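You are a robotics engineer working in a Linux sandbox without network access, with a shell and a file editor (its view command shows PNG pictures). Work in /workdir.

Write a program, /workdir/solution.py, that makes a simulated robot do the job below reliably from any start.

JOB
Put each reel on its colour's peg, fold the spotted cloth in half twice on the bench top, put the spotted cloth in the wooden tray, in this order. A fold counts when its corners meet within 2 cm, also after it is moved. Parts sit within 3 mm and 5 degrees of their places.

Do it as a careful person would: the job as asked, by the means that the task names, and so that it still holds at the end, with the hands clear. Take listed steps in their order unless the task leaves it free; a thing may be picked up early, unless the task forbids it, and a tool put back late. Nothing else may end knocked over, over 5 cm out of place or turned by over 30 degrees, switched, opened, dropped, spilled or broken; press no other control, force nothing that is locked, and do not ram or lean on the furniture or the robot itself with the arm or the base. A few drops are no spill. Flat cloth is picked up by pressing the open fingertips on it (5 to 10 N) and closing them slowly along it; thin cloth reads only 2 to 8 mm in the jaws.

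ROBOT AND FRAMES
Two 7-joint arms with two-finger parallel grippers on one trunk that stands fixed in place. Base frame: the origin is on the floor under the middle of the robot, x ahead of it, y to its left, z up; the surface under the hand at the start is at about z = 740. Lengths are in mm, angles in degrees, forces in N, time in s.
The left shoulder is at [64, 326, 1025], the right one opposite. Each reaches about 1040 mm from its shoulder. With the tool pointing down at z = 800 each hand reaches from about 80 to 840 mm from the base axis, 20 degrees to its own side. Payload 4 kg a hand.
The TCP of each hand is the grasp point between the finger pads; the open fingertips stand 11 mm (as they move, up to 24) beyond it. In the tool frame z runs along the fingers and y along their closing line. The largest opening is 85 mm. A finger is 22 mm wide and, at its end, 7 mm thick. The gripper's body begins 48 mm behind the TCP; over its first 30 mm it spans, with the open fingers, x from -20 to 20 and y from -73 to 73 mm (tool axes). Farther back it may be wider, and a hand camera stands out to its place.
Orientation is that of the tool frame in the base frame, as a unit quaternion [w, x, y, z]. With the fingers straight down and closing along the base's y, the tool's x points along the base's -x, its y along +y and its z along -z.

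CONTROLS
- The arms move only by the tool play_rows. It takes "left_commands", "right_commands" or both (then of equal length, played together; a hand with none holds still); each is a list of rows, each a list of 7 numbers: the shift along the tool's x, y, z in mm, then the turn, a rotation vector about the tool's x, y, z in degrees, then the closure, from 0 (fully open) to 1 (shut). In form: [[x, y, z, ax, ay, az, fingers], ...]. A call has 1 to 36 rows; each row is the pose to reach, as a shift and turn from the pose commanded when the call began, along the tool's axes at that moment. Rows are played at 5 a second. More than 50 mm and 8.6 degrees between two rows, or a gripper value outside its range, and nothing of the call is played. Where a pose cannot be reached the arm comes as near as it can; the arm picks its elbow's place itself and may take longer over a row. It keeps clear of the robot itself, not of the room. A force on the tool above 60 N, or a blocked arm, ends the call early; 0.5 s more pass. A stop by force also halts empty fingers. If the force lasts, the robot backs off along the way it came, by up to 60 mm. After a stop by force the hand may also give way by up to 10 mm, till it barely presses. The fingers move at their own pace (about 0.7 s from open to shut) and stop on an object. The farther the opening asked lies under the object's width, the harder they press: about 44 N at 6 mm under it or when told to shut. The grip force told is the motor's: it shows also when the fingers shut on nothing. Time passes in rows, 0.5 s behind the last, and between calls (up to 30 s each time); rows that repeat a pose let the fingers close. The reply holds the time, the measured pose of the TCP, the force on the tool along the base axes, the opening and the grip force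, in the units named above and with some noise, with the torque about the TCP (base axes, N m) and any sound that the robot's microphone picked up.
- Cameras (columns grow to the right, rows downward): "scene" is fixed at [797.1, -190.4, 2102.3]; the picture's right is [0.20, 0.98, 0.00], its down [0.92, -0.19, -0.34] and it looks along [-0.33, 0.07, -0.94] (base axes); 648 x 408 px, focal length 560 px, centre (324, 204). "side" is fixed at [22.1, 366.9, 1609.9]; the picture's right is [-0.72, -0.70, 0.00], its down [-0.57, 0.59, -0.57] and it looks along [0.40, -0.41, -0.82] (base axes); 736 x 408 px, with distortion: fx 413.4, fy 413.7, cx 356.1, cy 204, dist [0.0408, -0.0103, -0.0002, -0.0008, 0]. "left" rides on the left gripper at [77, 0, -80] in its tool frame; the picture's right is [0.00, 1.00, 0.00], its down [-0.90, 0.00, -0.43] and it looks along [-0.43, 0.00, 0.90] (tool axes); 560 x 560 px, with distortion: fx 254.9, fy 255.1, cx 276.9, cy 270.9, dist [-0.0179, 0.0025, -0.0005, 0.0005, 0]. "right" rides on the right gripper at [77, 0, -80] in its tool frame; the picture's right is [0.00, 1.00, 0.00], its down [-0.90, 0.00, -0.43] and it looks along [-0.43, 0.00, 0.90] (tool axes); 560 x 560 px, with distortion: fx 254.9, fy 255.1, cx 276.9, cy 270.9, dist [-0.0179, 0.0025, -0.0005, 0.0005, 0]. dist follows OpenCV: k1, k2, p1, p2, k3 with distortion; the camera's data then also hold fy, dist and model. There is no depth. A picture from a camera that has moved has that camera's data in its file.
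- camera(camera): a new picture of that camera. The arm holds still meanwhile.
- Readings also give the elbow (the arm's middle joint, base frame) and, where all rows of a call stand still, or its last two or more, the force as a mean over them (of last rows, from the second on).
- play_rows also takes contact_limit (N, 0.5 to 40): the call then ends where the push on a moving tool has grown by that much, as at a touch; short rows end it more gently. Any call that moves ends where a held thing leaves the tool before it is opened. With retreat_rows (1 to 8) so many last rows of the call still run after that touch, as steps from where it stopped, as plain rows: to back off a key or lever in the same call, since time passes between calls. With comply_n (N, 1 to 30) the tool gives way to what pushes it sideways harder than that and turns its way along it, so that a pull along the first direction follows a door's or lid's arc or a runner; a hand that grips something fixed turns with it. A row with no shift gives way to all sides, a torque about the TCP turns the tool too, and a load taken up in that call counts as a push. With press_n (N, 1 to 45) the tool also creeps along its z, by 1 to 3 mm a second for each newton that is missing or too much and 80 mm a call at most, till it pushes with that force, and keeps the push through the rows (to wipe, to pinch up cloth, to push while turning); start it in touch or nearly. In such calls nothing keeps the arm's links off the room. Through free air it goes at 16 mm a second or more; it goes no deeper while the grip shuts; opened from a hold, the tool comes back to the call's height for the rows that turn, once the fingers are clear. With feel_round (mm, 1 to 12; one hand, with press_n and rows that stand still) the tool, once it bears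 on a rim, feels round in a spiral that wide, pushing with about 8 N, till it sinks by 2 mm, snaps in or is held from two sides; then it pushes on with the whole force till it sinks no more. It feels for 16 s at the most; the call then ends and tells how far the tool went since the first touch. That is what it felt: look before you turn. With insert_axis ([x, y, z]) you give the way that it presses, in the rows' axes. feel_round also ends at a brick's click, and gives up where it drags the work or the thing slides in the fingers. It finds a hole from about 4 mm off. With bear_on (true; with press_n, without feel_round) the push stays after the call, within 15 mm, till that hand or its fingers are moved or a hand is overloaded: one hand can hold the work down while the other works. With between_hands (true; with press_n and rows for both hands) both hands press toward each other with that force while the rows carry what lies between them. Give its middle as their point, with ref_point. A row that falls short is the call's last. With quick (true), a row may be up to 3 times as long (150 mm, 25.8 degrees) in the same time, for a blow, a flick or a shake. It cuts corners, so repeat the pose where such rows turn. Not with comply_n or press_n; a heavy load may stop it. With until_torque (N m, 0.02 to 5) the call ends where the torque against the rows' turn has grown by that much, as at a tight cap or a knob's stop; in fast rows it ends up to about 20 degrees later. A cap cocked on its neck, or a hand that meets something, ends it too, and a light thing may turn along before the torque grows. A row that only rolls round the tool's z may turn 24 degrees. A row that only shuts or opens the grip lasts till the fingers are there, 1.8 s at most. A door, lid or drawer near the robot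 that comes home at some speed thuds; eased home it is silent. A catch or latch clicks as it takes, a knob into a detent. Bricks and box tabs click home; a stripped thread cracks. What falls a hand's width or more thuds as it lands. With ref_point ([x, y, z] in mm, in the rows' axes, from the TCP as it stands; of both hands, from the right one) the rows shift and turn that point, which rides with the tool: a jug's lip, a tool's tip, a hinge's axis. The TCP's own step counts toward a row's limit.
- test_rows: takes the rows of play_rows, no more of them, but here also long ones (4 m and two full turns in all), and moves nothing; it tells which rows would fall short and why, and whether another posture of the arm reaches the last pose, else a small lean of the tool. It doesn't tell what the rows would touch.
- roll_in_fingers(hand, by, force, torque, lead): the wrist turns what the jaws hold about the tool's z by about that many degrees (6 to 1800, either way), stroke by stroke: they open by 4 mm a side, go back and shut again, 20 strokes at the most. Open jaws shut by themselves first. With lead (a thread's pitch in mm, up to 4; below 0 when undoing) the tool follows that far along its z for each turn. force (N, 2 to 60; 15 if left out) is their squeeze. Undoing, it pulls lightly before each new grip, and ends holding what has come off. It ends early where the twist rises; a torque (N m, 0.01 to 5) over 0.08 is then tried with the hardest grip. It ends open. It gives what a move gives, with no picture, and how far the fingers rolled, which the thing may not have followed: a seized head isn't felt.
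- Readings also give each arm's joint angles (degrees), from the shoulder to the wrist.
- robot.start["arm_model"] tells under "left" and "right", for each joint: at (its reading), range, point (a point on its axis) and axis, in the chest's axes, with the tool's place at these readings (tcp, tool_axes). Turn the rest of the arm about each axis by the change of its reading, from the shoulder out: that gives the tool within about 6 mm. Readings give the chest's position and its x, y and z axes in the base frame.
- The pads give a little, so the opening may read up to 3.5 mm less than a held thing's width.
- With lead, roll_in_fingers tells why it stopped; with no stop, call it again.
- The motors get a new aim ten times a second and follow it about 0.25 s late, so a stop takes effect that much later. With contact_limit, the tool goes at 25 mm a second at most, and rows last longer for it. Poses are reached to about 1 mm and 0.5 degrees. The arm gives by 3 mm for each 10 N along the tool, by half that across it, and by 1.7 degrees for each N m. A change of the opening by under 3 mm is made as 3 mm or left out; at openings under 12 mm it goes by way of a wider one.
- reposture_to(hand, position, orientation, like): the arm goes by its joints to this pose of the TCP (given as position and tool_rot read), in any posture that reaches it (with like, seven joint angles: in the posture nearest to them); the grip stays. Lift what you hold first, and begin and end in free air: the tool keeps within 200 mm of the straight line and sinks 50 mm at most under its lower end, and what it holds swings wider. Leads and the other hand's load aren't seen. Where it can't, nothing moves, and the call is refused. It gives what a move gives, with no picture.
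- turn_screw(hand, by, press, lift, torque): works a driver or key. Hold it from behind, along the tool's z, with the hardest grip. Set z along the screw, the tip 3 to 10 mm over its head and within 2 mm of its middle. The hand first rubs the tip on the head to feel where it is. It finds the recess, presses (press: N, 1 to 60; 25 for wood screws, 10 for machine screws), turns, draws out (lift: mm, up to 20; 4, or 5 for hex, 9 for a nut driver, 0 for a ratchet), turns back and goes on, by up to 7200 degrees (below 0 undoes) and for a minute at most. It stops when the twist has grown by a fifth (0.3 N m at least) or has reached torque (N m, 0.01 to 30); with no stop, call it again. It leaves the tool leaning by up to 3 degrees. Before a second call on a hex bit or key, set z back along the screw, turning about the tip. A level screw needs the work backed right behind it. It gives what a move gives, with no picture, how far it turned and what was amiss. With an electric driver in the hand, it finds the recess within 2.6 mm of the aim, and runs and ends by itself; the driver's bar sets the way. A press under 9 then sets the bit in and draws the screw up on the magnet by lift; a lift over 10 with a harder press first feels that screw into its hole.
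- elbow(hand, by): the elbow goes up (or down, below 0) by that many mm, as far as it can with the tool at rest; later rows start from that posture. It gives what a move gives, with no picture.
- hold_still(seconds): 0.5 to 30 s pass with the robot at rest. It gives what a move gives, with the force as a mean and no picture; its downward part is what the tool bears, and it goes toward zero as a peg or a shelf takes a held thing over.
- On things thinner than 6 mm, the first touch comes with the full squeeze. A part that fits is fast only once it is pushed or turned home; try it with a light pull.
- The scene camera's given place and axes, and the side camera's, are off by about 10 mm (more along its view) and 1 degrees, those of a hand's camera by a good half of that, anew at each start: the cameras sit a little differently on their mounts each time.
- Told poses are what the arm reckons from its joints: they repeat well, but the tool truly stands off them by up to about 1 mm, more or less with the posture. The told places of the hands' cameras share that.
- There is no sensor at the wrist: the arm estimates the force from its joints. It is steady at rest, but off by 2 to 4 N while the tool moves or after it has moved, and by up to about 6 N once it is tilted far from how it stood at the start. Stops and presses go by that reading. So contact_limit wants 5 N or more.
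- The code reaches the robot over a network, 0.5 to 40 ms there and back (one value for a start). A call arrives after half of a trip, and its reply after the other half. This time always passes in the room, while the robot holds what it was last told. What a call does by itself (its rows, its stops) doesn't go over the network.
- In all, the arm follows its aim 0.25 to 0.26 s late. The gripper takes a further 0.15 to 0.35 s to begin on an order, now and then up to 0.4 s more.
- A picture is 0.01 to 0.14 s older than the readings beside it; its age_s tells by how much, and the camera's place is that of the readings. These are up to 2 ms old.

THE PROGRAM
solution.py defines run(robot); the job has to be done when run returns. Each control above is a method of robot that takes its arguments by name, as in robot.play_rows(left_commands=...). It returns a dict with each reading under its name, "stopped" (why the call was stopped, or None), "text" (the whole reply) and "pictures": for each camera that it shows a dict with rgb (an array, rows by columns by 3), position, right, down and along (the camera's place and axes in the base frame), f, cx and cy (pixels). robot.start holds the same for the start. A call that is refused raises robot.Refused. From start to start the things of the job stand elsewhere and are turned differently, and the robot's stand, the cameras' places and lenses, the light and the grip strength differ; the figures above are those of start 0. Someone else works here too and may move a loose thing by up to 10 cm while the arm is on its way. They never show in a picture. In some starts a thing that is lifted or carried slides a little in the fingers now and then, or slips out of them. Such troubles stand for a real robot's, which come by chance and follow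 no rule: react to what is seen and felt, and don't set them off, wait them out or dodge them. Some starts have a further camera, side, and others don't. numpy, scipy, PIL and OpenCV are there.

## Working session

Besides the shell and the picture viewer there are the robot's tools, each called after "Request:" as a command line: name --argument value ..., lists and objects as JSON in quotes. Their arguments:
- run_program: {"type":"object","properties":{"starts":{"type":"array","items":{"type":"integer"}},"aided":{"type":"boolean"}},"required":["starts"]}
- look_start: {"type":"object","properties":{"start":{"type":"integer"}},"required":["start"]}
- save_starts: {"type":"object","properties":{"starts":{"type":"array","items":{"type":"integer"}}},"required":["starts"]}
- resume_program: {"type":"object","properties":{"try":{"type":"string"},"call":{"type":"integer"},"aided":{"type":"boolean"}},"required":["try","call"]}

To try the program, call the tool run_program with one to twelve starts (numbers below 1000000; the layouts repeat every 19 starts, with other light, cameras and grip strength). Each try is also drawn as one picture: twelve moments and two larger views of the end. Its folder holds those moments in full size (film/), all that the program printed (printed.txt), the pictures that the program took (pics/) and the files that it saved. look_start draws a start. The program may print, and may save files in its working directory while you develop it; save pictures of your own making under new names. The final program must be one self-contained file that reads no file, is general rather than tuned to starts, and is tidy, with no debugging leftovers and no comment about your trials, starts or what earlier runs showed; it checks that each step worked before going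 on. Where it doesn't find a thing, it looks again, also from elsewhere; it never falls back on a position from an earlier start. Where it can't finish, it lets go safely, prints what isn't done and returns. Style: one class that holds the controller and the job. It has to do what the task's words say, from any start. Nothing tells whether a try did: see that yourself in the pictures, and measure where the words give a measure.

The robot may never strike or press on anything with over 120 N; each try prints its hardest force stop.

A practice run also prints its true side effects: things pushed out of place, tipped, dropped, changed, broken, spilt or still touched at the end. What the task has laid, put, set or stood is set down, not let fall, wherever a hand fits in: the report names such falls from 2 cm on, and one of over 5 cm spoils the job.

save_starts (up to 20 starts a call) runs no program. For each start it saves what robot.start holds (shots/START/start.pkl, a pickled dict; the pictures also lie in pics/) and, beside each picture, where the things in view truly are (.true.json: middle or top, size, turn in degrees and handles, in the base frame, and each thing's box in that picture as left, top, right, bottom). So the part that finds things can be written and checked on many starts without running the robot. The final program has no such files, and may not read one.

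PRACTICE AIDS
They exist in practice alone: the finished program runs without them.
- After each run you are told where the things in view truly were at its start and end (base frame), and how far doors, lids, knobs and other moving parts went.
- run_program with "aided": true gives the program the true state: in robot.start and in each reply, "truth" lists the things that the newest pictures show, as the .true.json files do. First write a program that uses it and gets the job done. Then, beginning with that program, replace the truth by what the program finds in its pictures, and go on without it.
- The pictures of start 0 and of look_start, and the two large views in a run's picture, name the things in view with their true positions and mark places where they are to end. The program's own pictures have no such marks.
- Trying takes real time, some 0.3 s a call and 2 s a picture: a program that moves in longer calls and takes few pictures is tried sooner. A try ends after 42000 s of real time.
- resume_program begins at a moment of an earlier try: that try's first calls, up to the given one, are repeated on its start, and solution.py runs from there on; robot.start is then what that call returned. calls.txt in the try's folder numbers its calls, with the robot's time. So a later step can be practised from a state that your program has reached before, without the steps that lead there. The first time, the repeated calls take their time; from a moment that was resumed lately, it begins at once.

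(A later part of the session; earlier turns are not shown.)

View /workdir/view/a.png

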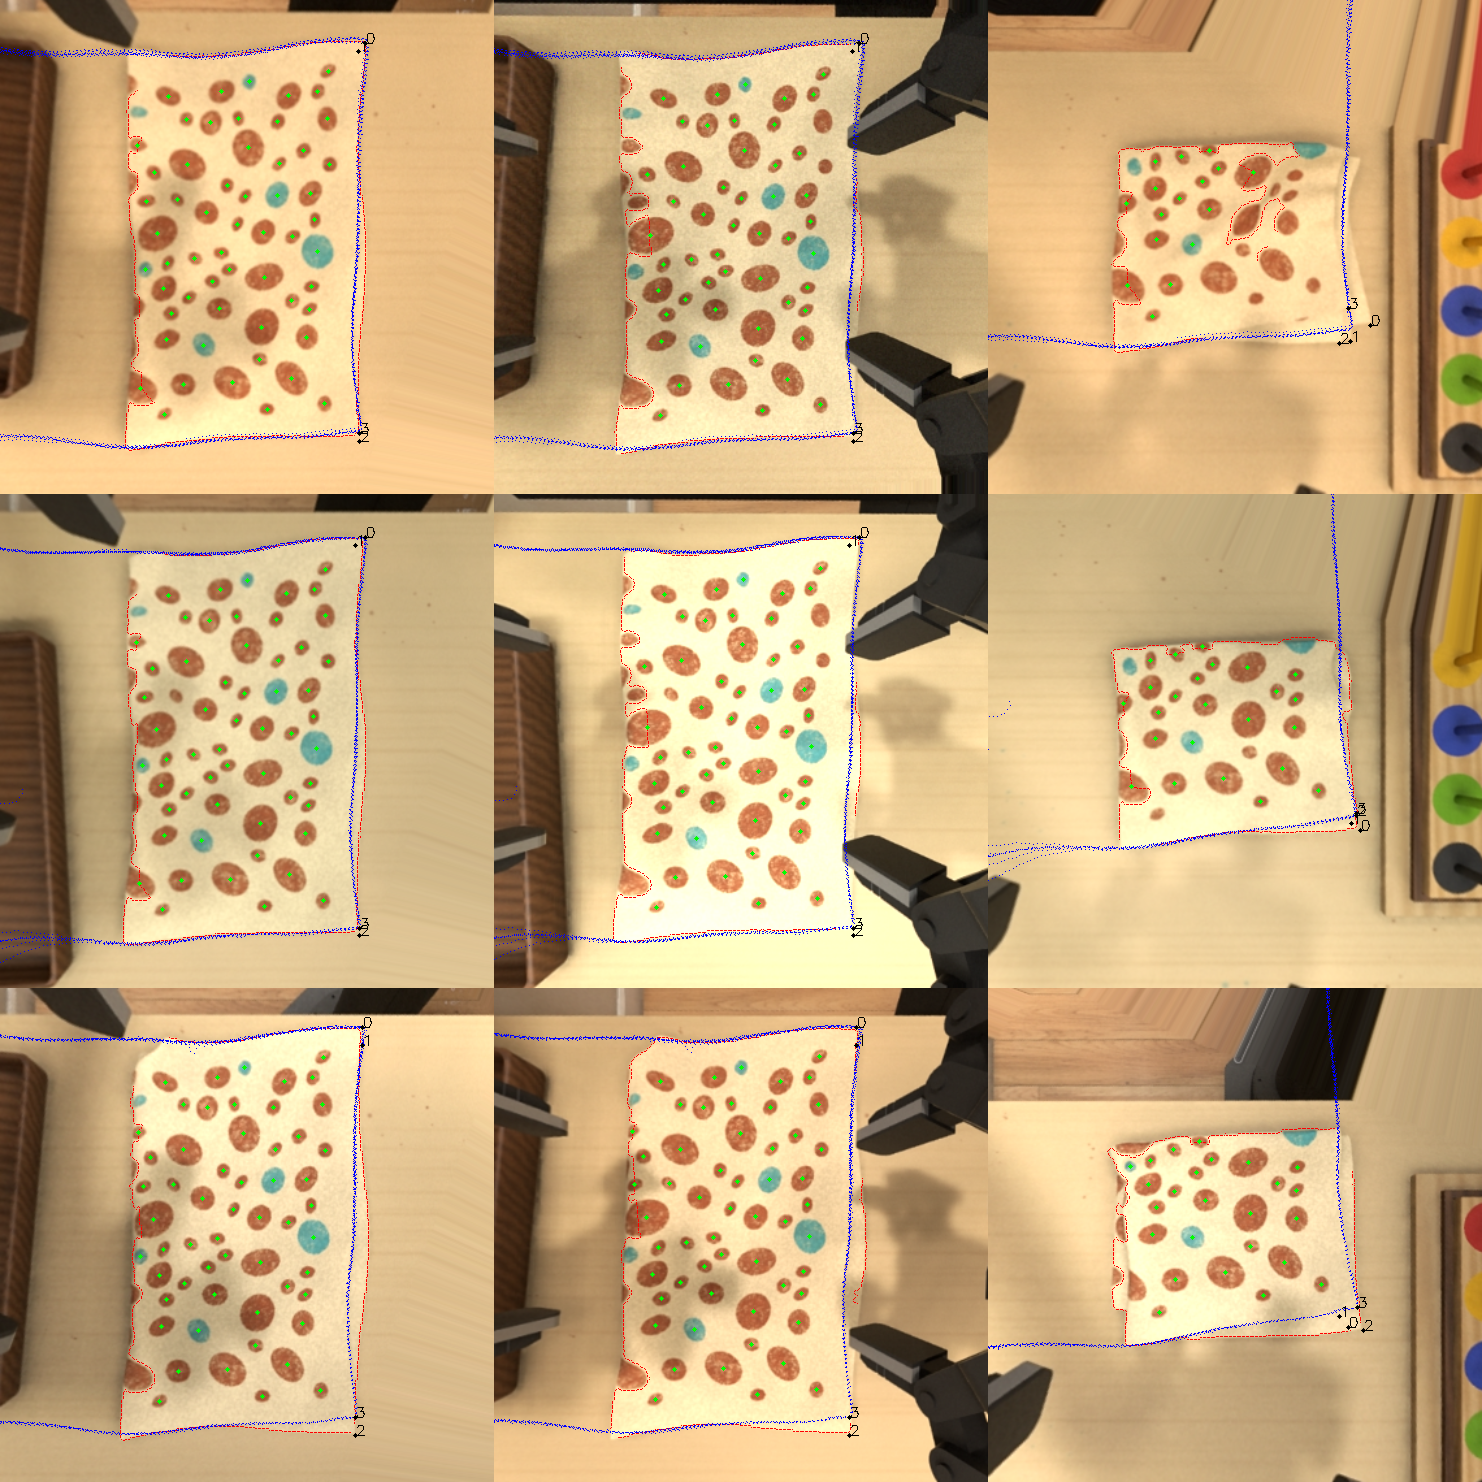

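```bash
cd /workdir; cat mk.sh; wc -l src/*.py dev/*.py; cat src/a_head.py src/a_tools.py
```

```text
#!/bin/bash
# usage: mk.sh experiment [extra python]
cd /workdir; cat src/*.py dev/dbg.py dev/$1.py > solution.py; echo "$2" >> solution.py; python3 -m py_compile solution.py
    91 src/a_head.py
   192 src/a_tools.py
   107 src/b_motion.py
   174 src/c_sight.py
   125 src/d_parts.py
    40 src/e_survey.py
   266 src/f_reels.py
   169 src/g_cloth.py
   107 dev/base.py
    20 dev/dbg.py
    12 dev/ds.py
    26 dev/e1.py
    22 dev/e10.py
    33 dev/e11.py
    12 dev/e12.py
    25 dev/e2.py
    26 dev/e3.py
    15 dev/e4.py
    24 dev/e5.py
    24 dev/e6.py
    20 dev/e7.py
    18 dev/e8.py
    36 dev/e9.py
    26 dev/kin.py
    12 dev/last.py
    15 dev/mont.py
    11 dev/multi.py
    23 dev/off.py
    17 dev/ov.py
    14 dev/ov2.py
    12 dev/own.py
    16 dev/own2.py
     6 dev/reach.py
    10 dev/sheet.py
    13 dev/t1.py
    16 dev/t2.py
    21 dev/t3.py
     8 dev/t4.py
    18 dev/top.py
    94 dev/x_cloth.py
    32 dev/x_data.py
    24 dev/x_fold.py
    18 dev/x_reels.py
    12 dev/x_stand.py
    17 dev/x_t.py
     8 dev/zoom.py
  2027 total
"""Put the reels on their pegs, fold the spotted cloth twice and lay it in the tray."""
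from collections import namedtuple
from itertools import combinations, product

import cv2
import numpy as np
from scipy import ndimage
from scipy.optimize import least_squares
from scipy.sparse.csgraph import connected_components
from scipy.spatial import cKDTree
from scipy.spatial.transform import Rotation

X, Y, Z = np.eye(3)
HANDS = ("left", "right")
SIDE = {"left": 1, "right": -1}
FULL_OPENING = 85.0
FINGER_REACH = ([0, 20, 30, 40, 50, 60, 70, 85], [24, 23.6, 23, 22.1, 20.7, 18.9, 16.4, 11])
FINGER_WIDTH = 22.0
WRIST_BEHIND_TCP = 310.0
CAMERA_IN_TOOL = np.array([77.0, 0.0, -80.0])
EASY_POSTURE = [-10, 25, -35, 85, 15, 75, 140]
BENCH_Z = 740.0
CLOTH_Z = BENCH_Z + 1.5
LAYER_Z = (CLOTH_Z, CLOTH_Z + 2.5, CLOTH_Z + 7.0)
COLOURS = ("red", "yellow", "blue", "green", "black")
DARK = len(COLOURS)
REEL_RADIUS, REEL_LENGTH = 14.5, 40.0
PEG_PITCH, PEG_LENGTH = 49.2, 30.0
# Shifts along the tool's x and y, as complex numbers, by which a reel feels for its peg.
PEG_SEARCH = [0] + [radius * np.exp(1j * np.radians(angle + turn)) for radius, turn in ((1.9, 0), (3.3, 30), (3.8, 0))
                    for angle in (0, 180, 60, 240, 300, 120)]
DISC_Z = BENCH_Z + 23.3
BOARD_Z = BENCH_Z + 9.0
TRAY_SIZE, TRAY_Z = (255.0, 225.0), BENCH_Z + 25.0
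CARRY_Z = BENCH_Z + 112.0
# Yaw, pitch, height and offset from the cloth's middle of the views that calibrate a hand's camera.
CLOTH_VIEWS = ((30, -7, 400, 0, 0), (80, -28, 300, 20, -80), (100, -7, 200, -100, 120),
               (140, 10, 290, 0, 0), (190, -7, 200, 100, 120), (240, -7, 320, -90, -90))

# The fingertips' way, level and in height, that lays a hanging cloth down folded: first fold, second fold.
FIRST_LAY = ((0, 15, 160, 200, 320), (181, 174, 154, 134, 6))
SECOND_LAY = ((0, 15, 160, 200, 300), (155, 142, 122, 100, 8))
FIRST_BIAS, SECOND_BIAS, SECOND_TWIST = 5.0, 4.5, 0.0

Part = namedtuple("Part", "place turn score fit")
Cloth = namedtuple("Cloth", "spots outline corners")


def attitude(yaw=0.0, pitch=0.0, roll=0.0):
    """Tool axes. All zero: fingers down, closing along y; pitch leans the fingers away from the camera."""
    turn = Rotation.from_euler("ZYX", [yaw, -pitch, roll], degrees=True)
    return turn.as_matrix() @ np.diag([-1.0, 1.0, -1.0])


def heading(degrees):
    return np.array([np.cos(np.radians(degrees)), np.sin(np.radians(degrees)), 0.0])


def bearing(vector):
    return np.degrees(np.arctan2(vector[1], vector[0]))


def unit(vector):
    return vector / np.linalg.norm(vector, axis=-1, keepdims=True)


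def wrap(angle, period=360.0):
    return (angle + period / 2) % period - period / 2


def pose(point, yaw=0.0, pitch=0.0, roll=0.0, opening=FULL_OPENING):
    """A hand's pose: TCP, attitude and opening in one vector, so that poses can be interpolated."""
    return np.array([*point, yaw, pitch, roll, opening], float)


def tip_pose(point, yaw=0.0, pitch=0.0, roll=0.0, opening=FULL_OPENING):
    """The pose that puts the middle between the fingertips at a point."""
    along = attitude(yaw, pitch, roll)[:, 2]
    return pose(point - along * np.interp(opening, *FINGER_REACH), yaw, pitch, roll, opening)


def corner_pose(point, yaw, pitch, opening=0.0):
    """The pose that puts the lowest edge of the leaning fingertips at a point."""
    edge = attitude(yaw, pitch)[:, 0] * FINGER_WIDTH / 2 * np.clip(pitch / 12, -1, 1)
    return tip_pose(point - edge, yaw, pitch, opening=opening)


def moved(start, shift=(0, 0, 0), opening=None):
    return np.array([*(start[:3] + shift), *start[3:6], start[6] if opening is None else opening])




def flat(vector):
    return np.array([vector[0], vector[1], 0.0])


def at_height(point, z):
    return np.array([point[0], point[1], z])


def across(vector):
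    """The level direction a quarter turn to the left of a vector."""
    return heading(bearing(vector) + 90)


def mirrored(points, origin, direction):
    normal = across(direction)
    return points - 2 * np.outer((points - origin) @ normal, normal)


def meeting_point(origins, directions):
    """The point nearest to some lines, and its distance from each."""
    normals = np.eye(3) - directions[:, :, None] * directions[:, None, :]
    point = np.linalg.lstsq(normals.sum(0), np.einsum("nij,nj->i", normals, origins), rcond=None)[0]
    return point, np.linalg.norm(np.einsum("nij,nj->ni", normals, point - origins), axis=1)


def fitted_line(points):
    middle = points.mean(0)
    return middle, np.linalg.svd(points - middle, full_matrices=False)[2][0]


def blurred(image, sigma):
    return cv2.GaussianBlur(image.astype(np.float32), (0, 0), sigma)


def blueness(rgb):
    """Blue over red: the light's strength drops out, and pale cloth stands out from pale wood."""
    light = np.log(blurred(rgb, 1.2).clip(0) + 3)
    return light[..., 2] - light[..., 0]


def local_level(values, mask, sigma):
    """The mean of the masked values around each pixel."""
    small = [cv2.resize(a.astype(np.float32), None, fx=0.125, fy=0.125, interpolation=cv2.INTER_AREA)
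             for a in (values * mask, mask)]
    total, weight = (blurred(a, sigma / 8) + 1e-3 * a.mean() for a in small)
    return cv2.resize(total / np.maximum(weight, 1e-9), values.shape[::-1])


def match_spots(known, seen, least=8):
    """Lay known spots (x, y, signed radius) on seen ones.

    Gives the turn and the shift as complex numbers and the paired indices, or None.
    """
    if min(len(known), len(seen)) < least:
        return None
    a, b = (s[:, 0] + 1j * s[:, 1] for s in (known, seen))
    alike = np.abs(known[:, 2, None] - seen[:, 2]) < 0.8 + 0.15 * np.abs(seen[:, 2])
    guesses = []
    for m, n in combinations(np.argsort(-np.abs(seen[:, 2]))[:9], 2):
        first, second = np.meshgrid(a[alike[:, m]], a[alike[:, n]])
        fits = np.abs(np.abs(second - first) / abs(b[n] - b[m]) - 1) < 0.15
        turns = (b[n] - b[m]) / (second - first)[fits]
        guesses.extend(zip(turns, b[m] - turns * first[fits]))
    if not guesses:
        return None
    turns, shifts = np.array(guesses).T
    places = (b - shifts[:, None]) / turns[:, None]
    gaps, nearest = cKDTree(known[:, :2]).query(np.stack([places.real, places.imag], axis=-1))
    turn, shift = guesses[np.argmax(np.sum(alike[nearest, np.arange(len(b))] * np.exp(-(gaps / 4) ** 2), axis=1))]
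    for limit in (6, 5, 4, 4):
        gaps = np.where(alike, np.abs((turn * a + shift)[:, None] - b), np.inf)
        i = np.flatnonzero(gaps.min(1) < limit)
        j = gaps.argmin(1)[i]
        if len(i) < least:
            return None
        turn = np.vdot(a[i] - a[i].mean(), b[j] - b[j].mean()) / np.sum(np.abs(a[i] - a[i].mean()) ** 2)
        shift = b[j].mean() - turn * a[i].mean()
    turn /= abs(turn)
    return turn, b[j].mean() - turn * a[i].mean(), i, j


def carried(points, turn, shift):
    """Points of the bench's plane, turned and shifted."""
    places = turn * (points[..., 0] + 1j * points[..., 1]) + shift
    return np.stack([places.real, places.imag, points[..., 2]], axis=-1)


def whole_corners(corners):
    """The corners as a parallelogram. One that is hidden or curled up is put where the others say it is."""
    signs = np.array([[1], [-1], [1], [-1]])
    if np.linalg.norm(np.sum(signs * corners, axis=0)) < 6:
        return corners - signs * np.mean(signs * corners, axis=0)
    choices = []
    for k in range(4):
        a, b, c = (corners[(k + n) % 4] for n in (1, 2, 3))
        if abs(unit(a - b) @ unit(c - b)) < 0.08:
            choices.append((np.linalg.norm(np.cross(a - b, c - b)), np.roll([a + c - b, a, b, c], k, axis=0)))
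    return max(choices, key=lambda choice: choice[0])[1] if choices else None


def above(values, limit, width=0.16):
    return np.clip(0.5 + (values - limit) / width, 0, 1)


def colour_maps(rgb, valid):
    """How much each pixel looks like each of the COLOURS, and how dark it is, measured against the wood."""
    light = rgb.sum(2)
    wood = np.median(rgb[valid & (light > np.percentile(light[valid], 60))], axis=0)
    level = np.log((blurred(rgb, 0.7) + 4) / (wood + 4))
    warm, cool, bright = level[..., 0] - level[..., 1], level[..., 2] - level[..., 1], level.max(2)
    coloured = [above(warm, 0.52, 0.25) * above(cool, -0.55),
                above(0.65 * bright - cool, 0.38, 0.25) * above(warm, -0.06) * above(-warm, -0.5),
                above(cool, 0.44, 0.2) * above(warm, -0.55),
                above(-warm, 0.13) * above(-cool, 0.26)]
    black = np.maximum(above(-bright, 1.1, 0.4), above(-bright, 0.5) * above(cool - warm, 0.2, 0.12))
    black *= above(cool, -0.3) * (1 - np.max(coloured, axis=0))
    return np.dstack([*coloured, black, above(-bright, 0.7, 0.8)]).astype(np.float32)


def ring(radius, z, count, normal, area, channel, gain, cost):
    """Samples of a surface: point, normal (None: outward), area, map, and the score gain * map - cost."""
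    around = np.array([heading(a) for a in (np.arange(count) + 0.37 * (z + radius)) * 360 / count])
    normals = around if normal is None else np.tile(normal, (count, 1))
    return np.c_[around * radius + z * Z, normals, np.tile([area / count, channel, gain, cost], (count, 1))]


def reel_shape(colour):
    channel = COLOURS.index(colour)
    band = 2 * np.pi * REEL_RADIUS * 3.4
    parts = [ring(REEL_RADIUS - 0.8, z, 22, None, band, channel, 2, 1) for z in np.linspace(-15.3, 15.3, 10)]
    for end in (-1, 1):
        z = end * REEL_LENGTH / 2
        parts += [ring(1.5, z, 4, end * Z, 150, DARK, 1, 0), ring(2.6, z, 10, end * Z, 350, DARK, 1, 0),
                  ring(5.5, z, 14, end * Z, 500, DARK, -1, 0),
                  ring(13, z, 16, end * Z, 300, channel, -1, 0)]
    return np.concatenate(parts)


def peg_shape(colour):
    """A peg on its coloured disc, from the disc's middle."""
    channel = COLOURS.index(colour)
    parts = [ring(r, 0, 20, Z, area, channel, gain, 0)
             for r, area, gain in ((11, 150, 1), (16.5, 400, 1), (20, 400, -1), (24, 150, -1))]
    for radius, top, gain in ((2.0, PEG_LENGTH - 1, 1), (6.5, PEG_LENGTH + 3, -1)):
        parts += [ring(radius, z, 8, None, 150, channel, gain, 0) for z in np.linspace(top - 18, top, 6)]
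    return np.concatenate(parts)


def stand_shape(colours=COLOURS):
    along = np.eye(10)[0] * PEG_PITCH
    return np.concatenate([peg_shape(colour) + (COLOURS.index(colour) - 2) * along for colour in colours])


def standing_on(axis):
    """The least turn that brings z onto an axis."""
    return Rotation.align_vectors([axis], [Z])[0]


def hand_surface(opening):
    """Points on the outside of the gripper, in the tool's frame."""
    inner, tip = opening / 2, np.interp(opening, *FINGER_REACH)
    boxes = [((-11, 11), (inner + 1, inner + 8), (tip - 20, tip)), ((-11, 11), (inner + 2, inner + 15), (tip - 40, tip - 22)),
             ((-20, 20), (inner + 4, inner + 30), (-48, tip - 42)), ((-20, 20), (0, 73), (-78, -48)),
             ((-60, -35), (0, 38), (-125, -80)), ((65, 100), (0, 38), (-110, -75)), ((-45, 45), (0, 45), (-260, -125))]
    points = np.array([p for box in boxes for p in product(*(np.linspace(*span, 4) for span in box))])
    return np.r_[points, points * [1, -1, 1]]


def best_crease(first, second):
    """The line whose mirror lays some points best on their partners: a point on it and its direction."""
    middle = np.mean([first, second], axis=(0, 1))
    a, b = ((points - middle) @ [1, 1j, 0] for points in (first, second))
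    return middle, heading(np.angle(np.sum(a * b), deg=True) / 2)


def edge_point(outline, origin, direction):
    """Where a line from a point inside the cloth leaves its outline; NaN if that part was not seen."""
    along = (outline - origin) @ direction
    close = (np.abs((outline - origin) @ across(direction)) < 14) & (along > 0)
    return origin + direction * (np.median(along[close]) if close.sum() > 5 else np.nan)


def tray_shape():
    """The tray's rim, dark inside and pale outside, from the middle of its top."""
    parts = []
    for inset, gain in ((30, 1), (12, 1), (3, 2), (-4, -2), (-14, -2)):
        x, y = np.array(TRAY_SIZE) / 2 - inset
        points = [(a * x, b * y, 0) for t in np.linspace(-0.9, 0.9, 8) for a, b in ((t, 1), (t, -1), (1, t), (-1, t))]
        parts.append(np.c_[points, np.tile([*Z, 100, DARK, gain, 0], (len(points), 1))])
    return np.concatenate(parts)
```

```bash
cd /workdir; cat src/b_motion.py src/g_cloth.py
```

```text
class Job:
    """Controller and job."""

    class Trouble(Exception):
        """A step could not be done."""

    def __init__(self, robot):
        self.robot = robot
        self.state = robot.start
        chest = np.array(robot.start["chest position"])
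        axes = np.array(robot.start["chest axes"])
        self.shoulder = {h: chest + np.array(robot.start["arm_model"][h]["point"][1]) @ axes for h in HANDS}
        self.aim = {h: pose(self.state[h + "_position"]) for h in HANDS}
        self.mount = {h: np.zeros(6) for h in HANDS}

    # ------------------------------------------------------------------ moving

    def measured(self, hand):
        w, x, y, z = self.state[hand + "_tool_rot"]
        return np.array(self.state[hand + "_position"]), Rotation.from_quat([x, y, z, w]).as_matrix()

    def here(self, hand):
        """The measured pose, with the yaw on the same turn as the last aim and the opening last asked."""
        point, axes = self.measured(hand)
        yaw, pitch, roll = Rotation.from_matrix(axes @ attitude()).as_euler("ZYX", degrees=True)
        last = self.aim[hand]
        return pose(point, last[3] + wrap(yaw - last[3]), -pitch, roll, last[6])

    def width(self, hand):
        return self.state[hand + "_width"]

    def shortfall(self, hand):
        """How far, in mm or degrees, the hand is from its last aim."""
        return np.abs(self.here(hand) - self.aim[hand]).max()

    def rows(self, hand, poses):
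        point, axes = self.measured(hand)
        return [[*map(float, (p[:3] - point) @ axes),
                 *map(float, Rotation.from_matrix(axes.T @ attitude(*p[3:6])).as_rotvec(degrees=True)),
                 float(np.clip(1 - p[6] / FULL_OPENING, 0, 1))] for p in poses]

    def sample(self, paths, step, turn, least):
        """Cut the hands' waypoints into rows that keep in step with each other."""
        knots = np.stack([[self.here(h), *np.atleast_2d(path)] for h, path in paths.items()], axis=1)
        rows = []
        for a, b in zip(knots, knots[1:]):
            count = max(np.linalg.norm((b - a)[:, :3], axis=1).max() / step,
                        np.linalg.norm((b - a)[:, 3:6], axis=1).max() / turn, least)
            rows.extend(np.linspace(a, b, int(np.ceil(count)) + 1)[1:])
        return np.array(rows)

    def play(self, paths, step=40.0, turn=7.0, least=1, settle=0, **options):
        """Follow waypoints. Gives the reason of an early end, or None."""
        rows = self.sample(paths, step, turn, least)
        rows = np.concatenate([rows, rows[-1:].repeat(settle, axis=0)])
        while len(rows):
            turned = np.abs(rows[:, :, 3] - [self.here(h)[3] for h in paths]).max(axis=1)
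            count = min(36, np.argmax(turned > 160) or len(rows))
            batch, rows = rows[:count], rows[count:]
            commands = {h + "_commands": self.rows(h, batch[:, i]) for i, h in enumerate(paths)}
            self.state = self.robot.play_rows(**commands, **options)
            for i, hand in enumerate(paths):
                self.aim[hand] = batch[-1, i]
            if self.state["stopped"]:
                return self.state["stopped"]
            if "out of reach" in self.state["text"] and max(map(self.shortfall, paths)) > 4:
                return "out of reach"
        return None

    def go(self, paths, **options):
        """Follow waypoints through free space; raise if the hands don't get there."""
        stop = self.play(paths, **options)
        for _ in range(2):
            if stop and "left the tool" in stop:
                stop = self.play({h: np.atleast_2d(p)[-1] for h, p in paths.items()}, **options)
        if stop:
            raise self.Trouble(f"a move ended early ({stop})")

    def can_reach(self, paths):
        rows = self.sample(paths, 150.0, 45.0, 1)
        if len(rows) > 36:
            rows = rows[np.linspace(0, len(rows) - 1, 36).round().astype(int)]
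        reply = self.robot.test_rows(**{h + "_commands": self.rows(h, rows[:, i]) for i, h in enumerate(paths)})
        return "fall short" not in reply["text"]

    def stretch(self, hand, target):
        """The vector from the shoulder to the wrist at a pose."""
        return target[:3] - attitude(*target[3:6])[:, 2] * WRIST_BEHIND_TCP - self.shoulder[hand]

    def within_reach(self, hand, target):
        """The pose, shifted level so that the arm is neither stretched nor cramped."""
        arm = self.stretch(hand, target)
        level = np.linalg.norm(arm[:2])
        limit = np.sqrt(max(690.0 ** 2 - arm[2] ** 2, 0))
        return moved(target, np.append(arm[:2], 0) * (np.clip(level, 290, limit) / level - 1))

    def reposture(self, hand, target):
        x, y, z, w = map(float, Rotation.from_matrix(attitude(*target[3:6])).as_quat())
        self.state = self.robot.reposture_to(hand=hand, position=[float(v) for v in target[:3]],
                                             orientation=[w, x, y, z], like=EASY_POSTURE)
        self.aim[hand] = moved(target, opening=self.aim[hand][6])

    def viewpoint(self, hand, point, height, yaw=0.0, pitch=-7.0):
        """A reachable pose from which the camera, at about that height, has a point of the bench well in view."""
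        camera = at_height(point, BENCH_Z + height) - heading(yaw) * height * np.tan(np.radians(pitch + 7))
        return self.within_reach(hand, pose(camera - attitude(yaw, pitch) @ CAMERA_IN_TOOL, yaw, pitch))


    # ------------------------------------------------------------------ the cloth

    def views_over(self, point, height=330, yaws=(-20, -110)):
        if abs(self.here("right")[3] - yaws[0]) > abs(self.here("right")[3] - yaws[-1]):
            yaws = yaws[::-1]
        self.rise("right")
        return [self.look_from("right", self.viewpoint("right", point, height, yaw)) for yaw in yaws]

    def board_edge(self):
        """The y of the reel board's edge on the cloth's side."""
        return self.stand.place[1] - 45

    def locate_tray(self):
        for offset in ((0, -600), (100, -500), (-60, -720), (250, -650)):
            middle = self.stand.place + [*offset, 0]
            self.tray = self.find_tray(self.views_over(middle, 400), middle)
            if self.tray:
                return
        raise self.Trouble("the tray is nowhere to be seen")

    def top_layer(self, known, views, z):
        """The spots in view, and the known cloth laid so that its own spots cover them."""
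        seen = max((self.find_spots(view, self.cloth_middle, 330, z) for view in views), key=len)
        match = match_spots(known.spots, seen)
        if not match:
            raise self.Trouble("the cloth's spots are not recognised")
        return seen[match[3]], Cloth(*(carried(points, *match[:2]) for points in known))

    def leaning(self, hand, point, yaw):
        """The pose with the shut fingertips at a point, leaning toward the shoulder as far as the reach asks."""
        poses = [tip_pose(point, yaw, 0, -SIDE[hand] * roll, 0) for roll in range(0, 41, 2)]
        return next((p for p in poses if np.linalg.norm(self.stretch(hand, p)) < 700), poses[-1])

    def touch_down(self, grips):
        self.go({hand: moved(grip, Z * 4) for hand, grip in grips.items()}, step=6)
        self.play({hand: self.here(hand) for hand in grips}, least=6, press_n=7)

    def pinch(self, spots, grips, z):
        """Pinch the cloth up at poses that go with these spots. Gives the poses, corrected by a close look."""
        self.go({hand: [pose(at_height(grip, CARRY_Z + 40), *grip[3:6]), moved(grip, Z * 60, FULL_OPENING)]
                 for hand, grip in grips.items()}, settle=2)
        grips = dict(grips)
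        for hand, grip in grips.items():
            match = match_spots(spots, self.find_spots(self.snap(hand), grip, 150, z), least=6)
            place = carried(grip[:3], *match[:2]) if match else np.inf
            self.note("close", hand, place - grip[:3], match)
            if np.linalg.norm(place - grip[:3]) > 15:
                raise self.Trouble("the cloth is not where it was")
            grips[hand] = pose(place, *grip[3:])
        self.go({hand: moved(grip, Z * 22) for hand, grip in grips.items()}, settle=1)
        self.touch_down(grips)
        self.play({hand: moved(self.here(hand), opening=0) for hand in grips}, least=5, press_n=7)
        self.go({hand: moved(self.here(hand), Z * 0.5, 0) for hand in grips})
        self.check_hold(grips)
        return grips

    def check_hold(self, hands):
        self.note("hold", [self.width(hand) for hand in hands])
        if min(map(self.width, hands)) < 1.2:
            raise self.Trouble("the cloth is not in the fingers")

    def let_go(self, hands, opening, shift):
        """Open a little and draw the fingers out of the crease."""
        self.go({hand: moved(self.aim[hand], opening=opening) for hand in hands}, settle=1)
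        self.go({hand: moved(self.aim[hand], shift) for hand in hands}, step=11)
        self.go({hand: moved(self.aim[hand], Z * 80) for hand in hands})

    def fold_once(self):
        """Lift the cloth by the ends of its middle line, and lay it down with the left half on top."""
        _, cloth = self.top_layer(self.cloth, self.views_over(self.cloth_middle), CLOTH_Z)
        middle, ahead = best_crease(cloth.corners[[0, 3]], cloth.corners[[1, 2]])
        middle = at_height(middle - FIRST_BIAS * across(ahead), BENCH_Z)
        ends = [edge_point(cloth.outline, middle, way) - 12 * way for way in (-ahead, ahead)]
        self.note("ends", [np.linalg.norm(end - middle) + 12 for end in ends])
        grips = {hand: tip_pose(end, bearing(ahead), opening=38) for hand, end in zip(HANDS, ends)}
        grips = self.pinch(cloth.spots, grips, CLOTH_Z)
        near, far = (at_height(grips[hand], BENCH_Z) for hand in HANDS)
        middle, half, yaw = (near + far) / 2, np.linalg.norm(far - near) / 2, bearing(far - near)
        start = np.array([max(self.stand.place[0] - 25, 420), self.board_edge() - 25, BENCH_Z])

        def follow(way, **options):
            self.go({hand: [self.leaning(hand, point - SIDE[hand] * half * heading(yaw), yaw) for point, yaw in way]
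                     for hand in HANDS}, **options)
            self.check_hold(HANDS)

        top = FIRST_LAY[1][0]
        follow([(middle + Z * z, yaw) for z in (40, top)], step=18)
        follow([(middle + (start - middle) * t + Z * (top + 12 * min(1, 3 * t)), yaw * (1 - t))
                for t in np.linspace(0.2, 1, 5)], step=25, settle=3)
        follow([(start - Y * d + Z * np.interp(d, *FIRST_LAY), 0) for d in np.linspace(0, FIRST_LAY[0][-1], 22)], step=30)
        self.let_go(HANDS, 16, Z * 32 - Y * 15)
        self.cloth_middle = start - Y * (FIRST_LAY[0][-1] - 80)

    def crease_of(self, outline, origin, way):
        """The line that touches the folded cloth's edge from outside, in about a direction from its middle."""
        points = outline[unit(outline - origin) @ way > 0.3] - origin
        if len(points) < 60:
            raise self.Trouble("the cloth's crease is not to be seen")
        normals = np.array([heading(bearing(way) + angle) for angle in np.arange(-12, 12, 0.2)])
        depths = np.percentile(points @ normals.T, 95, axis=0)
        return origin + normals[depths.argmin()] * depths.min(), across(normals[depths.argmin()])

    def measure_fold(self, before, count):
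        """The cloth after a fold, from what it was before. The corners that lie below are found by mirroring."""
        self.park("left")
        z = LAYER_Z[count]
        views = self.views_over(self.cloth_middle, 260)
        spots, top = self.top_layer(before, views, z)
        outline = np.concatenate([self.outline(view, spots, z) for view in views])
        self.cloth_middle = at_height(spots.mean(0), z)
        corners = top.corners.copy()
        ahead = unit(corners[3] - corners[0])
        below, way = ([1, 2], -across(ahead)) if count == 1 else ([0, 1], -ahead)
        self.crease = self.crease_of(outline, self.cloth_middle, way)
        corners[below] = mirrored(corners[below], *self.crease)
        self.note("folds", count, corners)
        return Cloth(spots, outline, corners)

    def fold_again(self):
        """Lift the strip by the middles of its long edges, and lay it down with the far half on top."""
        strip = self.strip = self.measure_fold(self.cloth, 1)
        middle, left = best_crease(strip.corners[[0, 1]], strip.corners[[3, 2]])
        left = heading(bearing(left * np.sign(left[1])) + SECOND_TWIST)
        middle = at_height(middle - 90 * left - SECOND_BIAS * across(left), BENCH_Z)
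        yaw = bearing(left)
        ends = {"left": edge_point(strip.outline, middle, left) - 6 * left,
                "right": edge_point(strip.outline, middle, -left) + 4 * left}
        self.note("ends", [np.linalg.norm(end - middle) for end in ends.values()])
        grips = {"left": corner_pose(ends["left"], yaw, -35, 40), "right": corner_pose(ends["right"], yaw - 180, -12, 40)}
        taken = self.pinch(strip.spots, grips, LAYER_Z[1])
        ends = {hand: ends[hand] + taken[hand][:3] - grips[hand][:3] for hand in HANDS}
        middle, half = (ends["left"] + ends["right"]) / 2, np.linalg.norm(ends["left"] - ends["right"]) / 2
        x = max(np.clip(self.tray.place[0] - 80, 330, max(385, self.tray.place[0] - 110)), self.stand.place[0] - 160)
        start = np.array([x + SECOND_LAY[0][-1], self.board_edge() - 40 - half, BENCH_Z])

        def follow(way, **options):
            self.go({"left": [corner_pose(point + half * heading(yaw), yaw, -35) for point, yaw in way],
                     "right": [corner_pose(point - half * heading(yaw), yaw - 180, -12) for point, yaw in way]}, **options)
            self.check_hold(HANDS)

        top = SECOND_LAY[1][0]
        follow([(middle + Z * top, bearing(ends["left"] - ends["right"]))], step=15, settle=3)
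        follow([(start + Z * (top + 3), 90)], step=25, settle=3)
        follow([(start - X * d + Z * np.interp(d, *SECOND_LAY), 90) for d in np.linspace(15, SECOND_LAY[0][-1], 20)], step=30)
        self.let_go(HANDS, 22, Z * 37 - X * 25)
        self.cloth_middle = start - X * (SECOND_LAY[0][-1] - 65)

    def lay_in_tray(self):
        """Take the packet by its last crease and trail it, crease first, over the rim into the tray."""
        self.park("left")
        self.locate_tray()
        packet = self.measure_fold(self.strip, 2)
        crease, along = self.crease
        along = along * np.sign(along[1])
        sides = [edge_point(packet.outline, crease - 40 * across(along), way) for way in (along, -along)]
        point = at_height(crease + along * ((np.mean(sides, axis=0) - crease) @ along) - 16 * across(along), BENCH_Z)
        yaw = bearing(along) - 180
        self.pinch(packet.spots, {"right": tip_pose(point, yaw, opening=48)}, LAYER_Z[2])
        goal_yaw = bearing(self.tray.turn.apply(X))
        goal, back = at_height(self.tray.place, BENCH_Z) - 72 * heading(goal_yaw + 90), heading(goal_yaw + 90)
        middle, entry = point + 60 * heading(yaw + 90), goal + 290 * back
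        turns = [(middle + (entry - middle) * t, yaw + (goal_yaw - yaw) * t) for t in np.linspace(0, 1, 5)]
        way = [tip_pose(place - 60 * heading(yaw + 90) + Z * 25, yaw, opening=0) for place, yaw in turns]
        way += [tip_pose(goal + d * back + Z * z, goal_yaw, opening=0) for d, z in ((215, 38), (95, 38), (0, 10))]
        self.go({"right": way}, step=15, turn=5)
        self.check_hold(["right"])
        self.let_go(["right"], 24, Z * 35 - 12 * back)
        self.cloth_middle = self.tray.place
```

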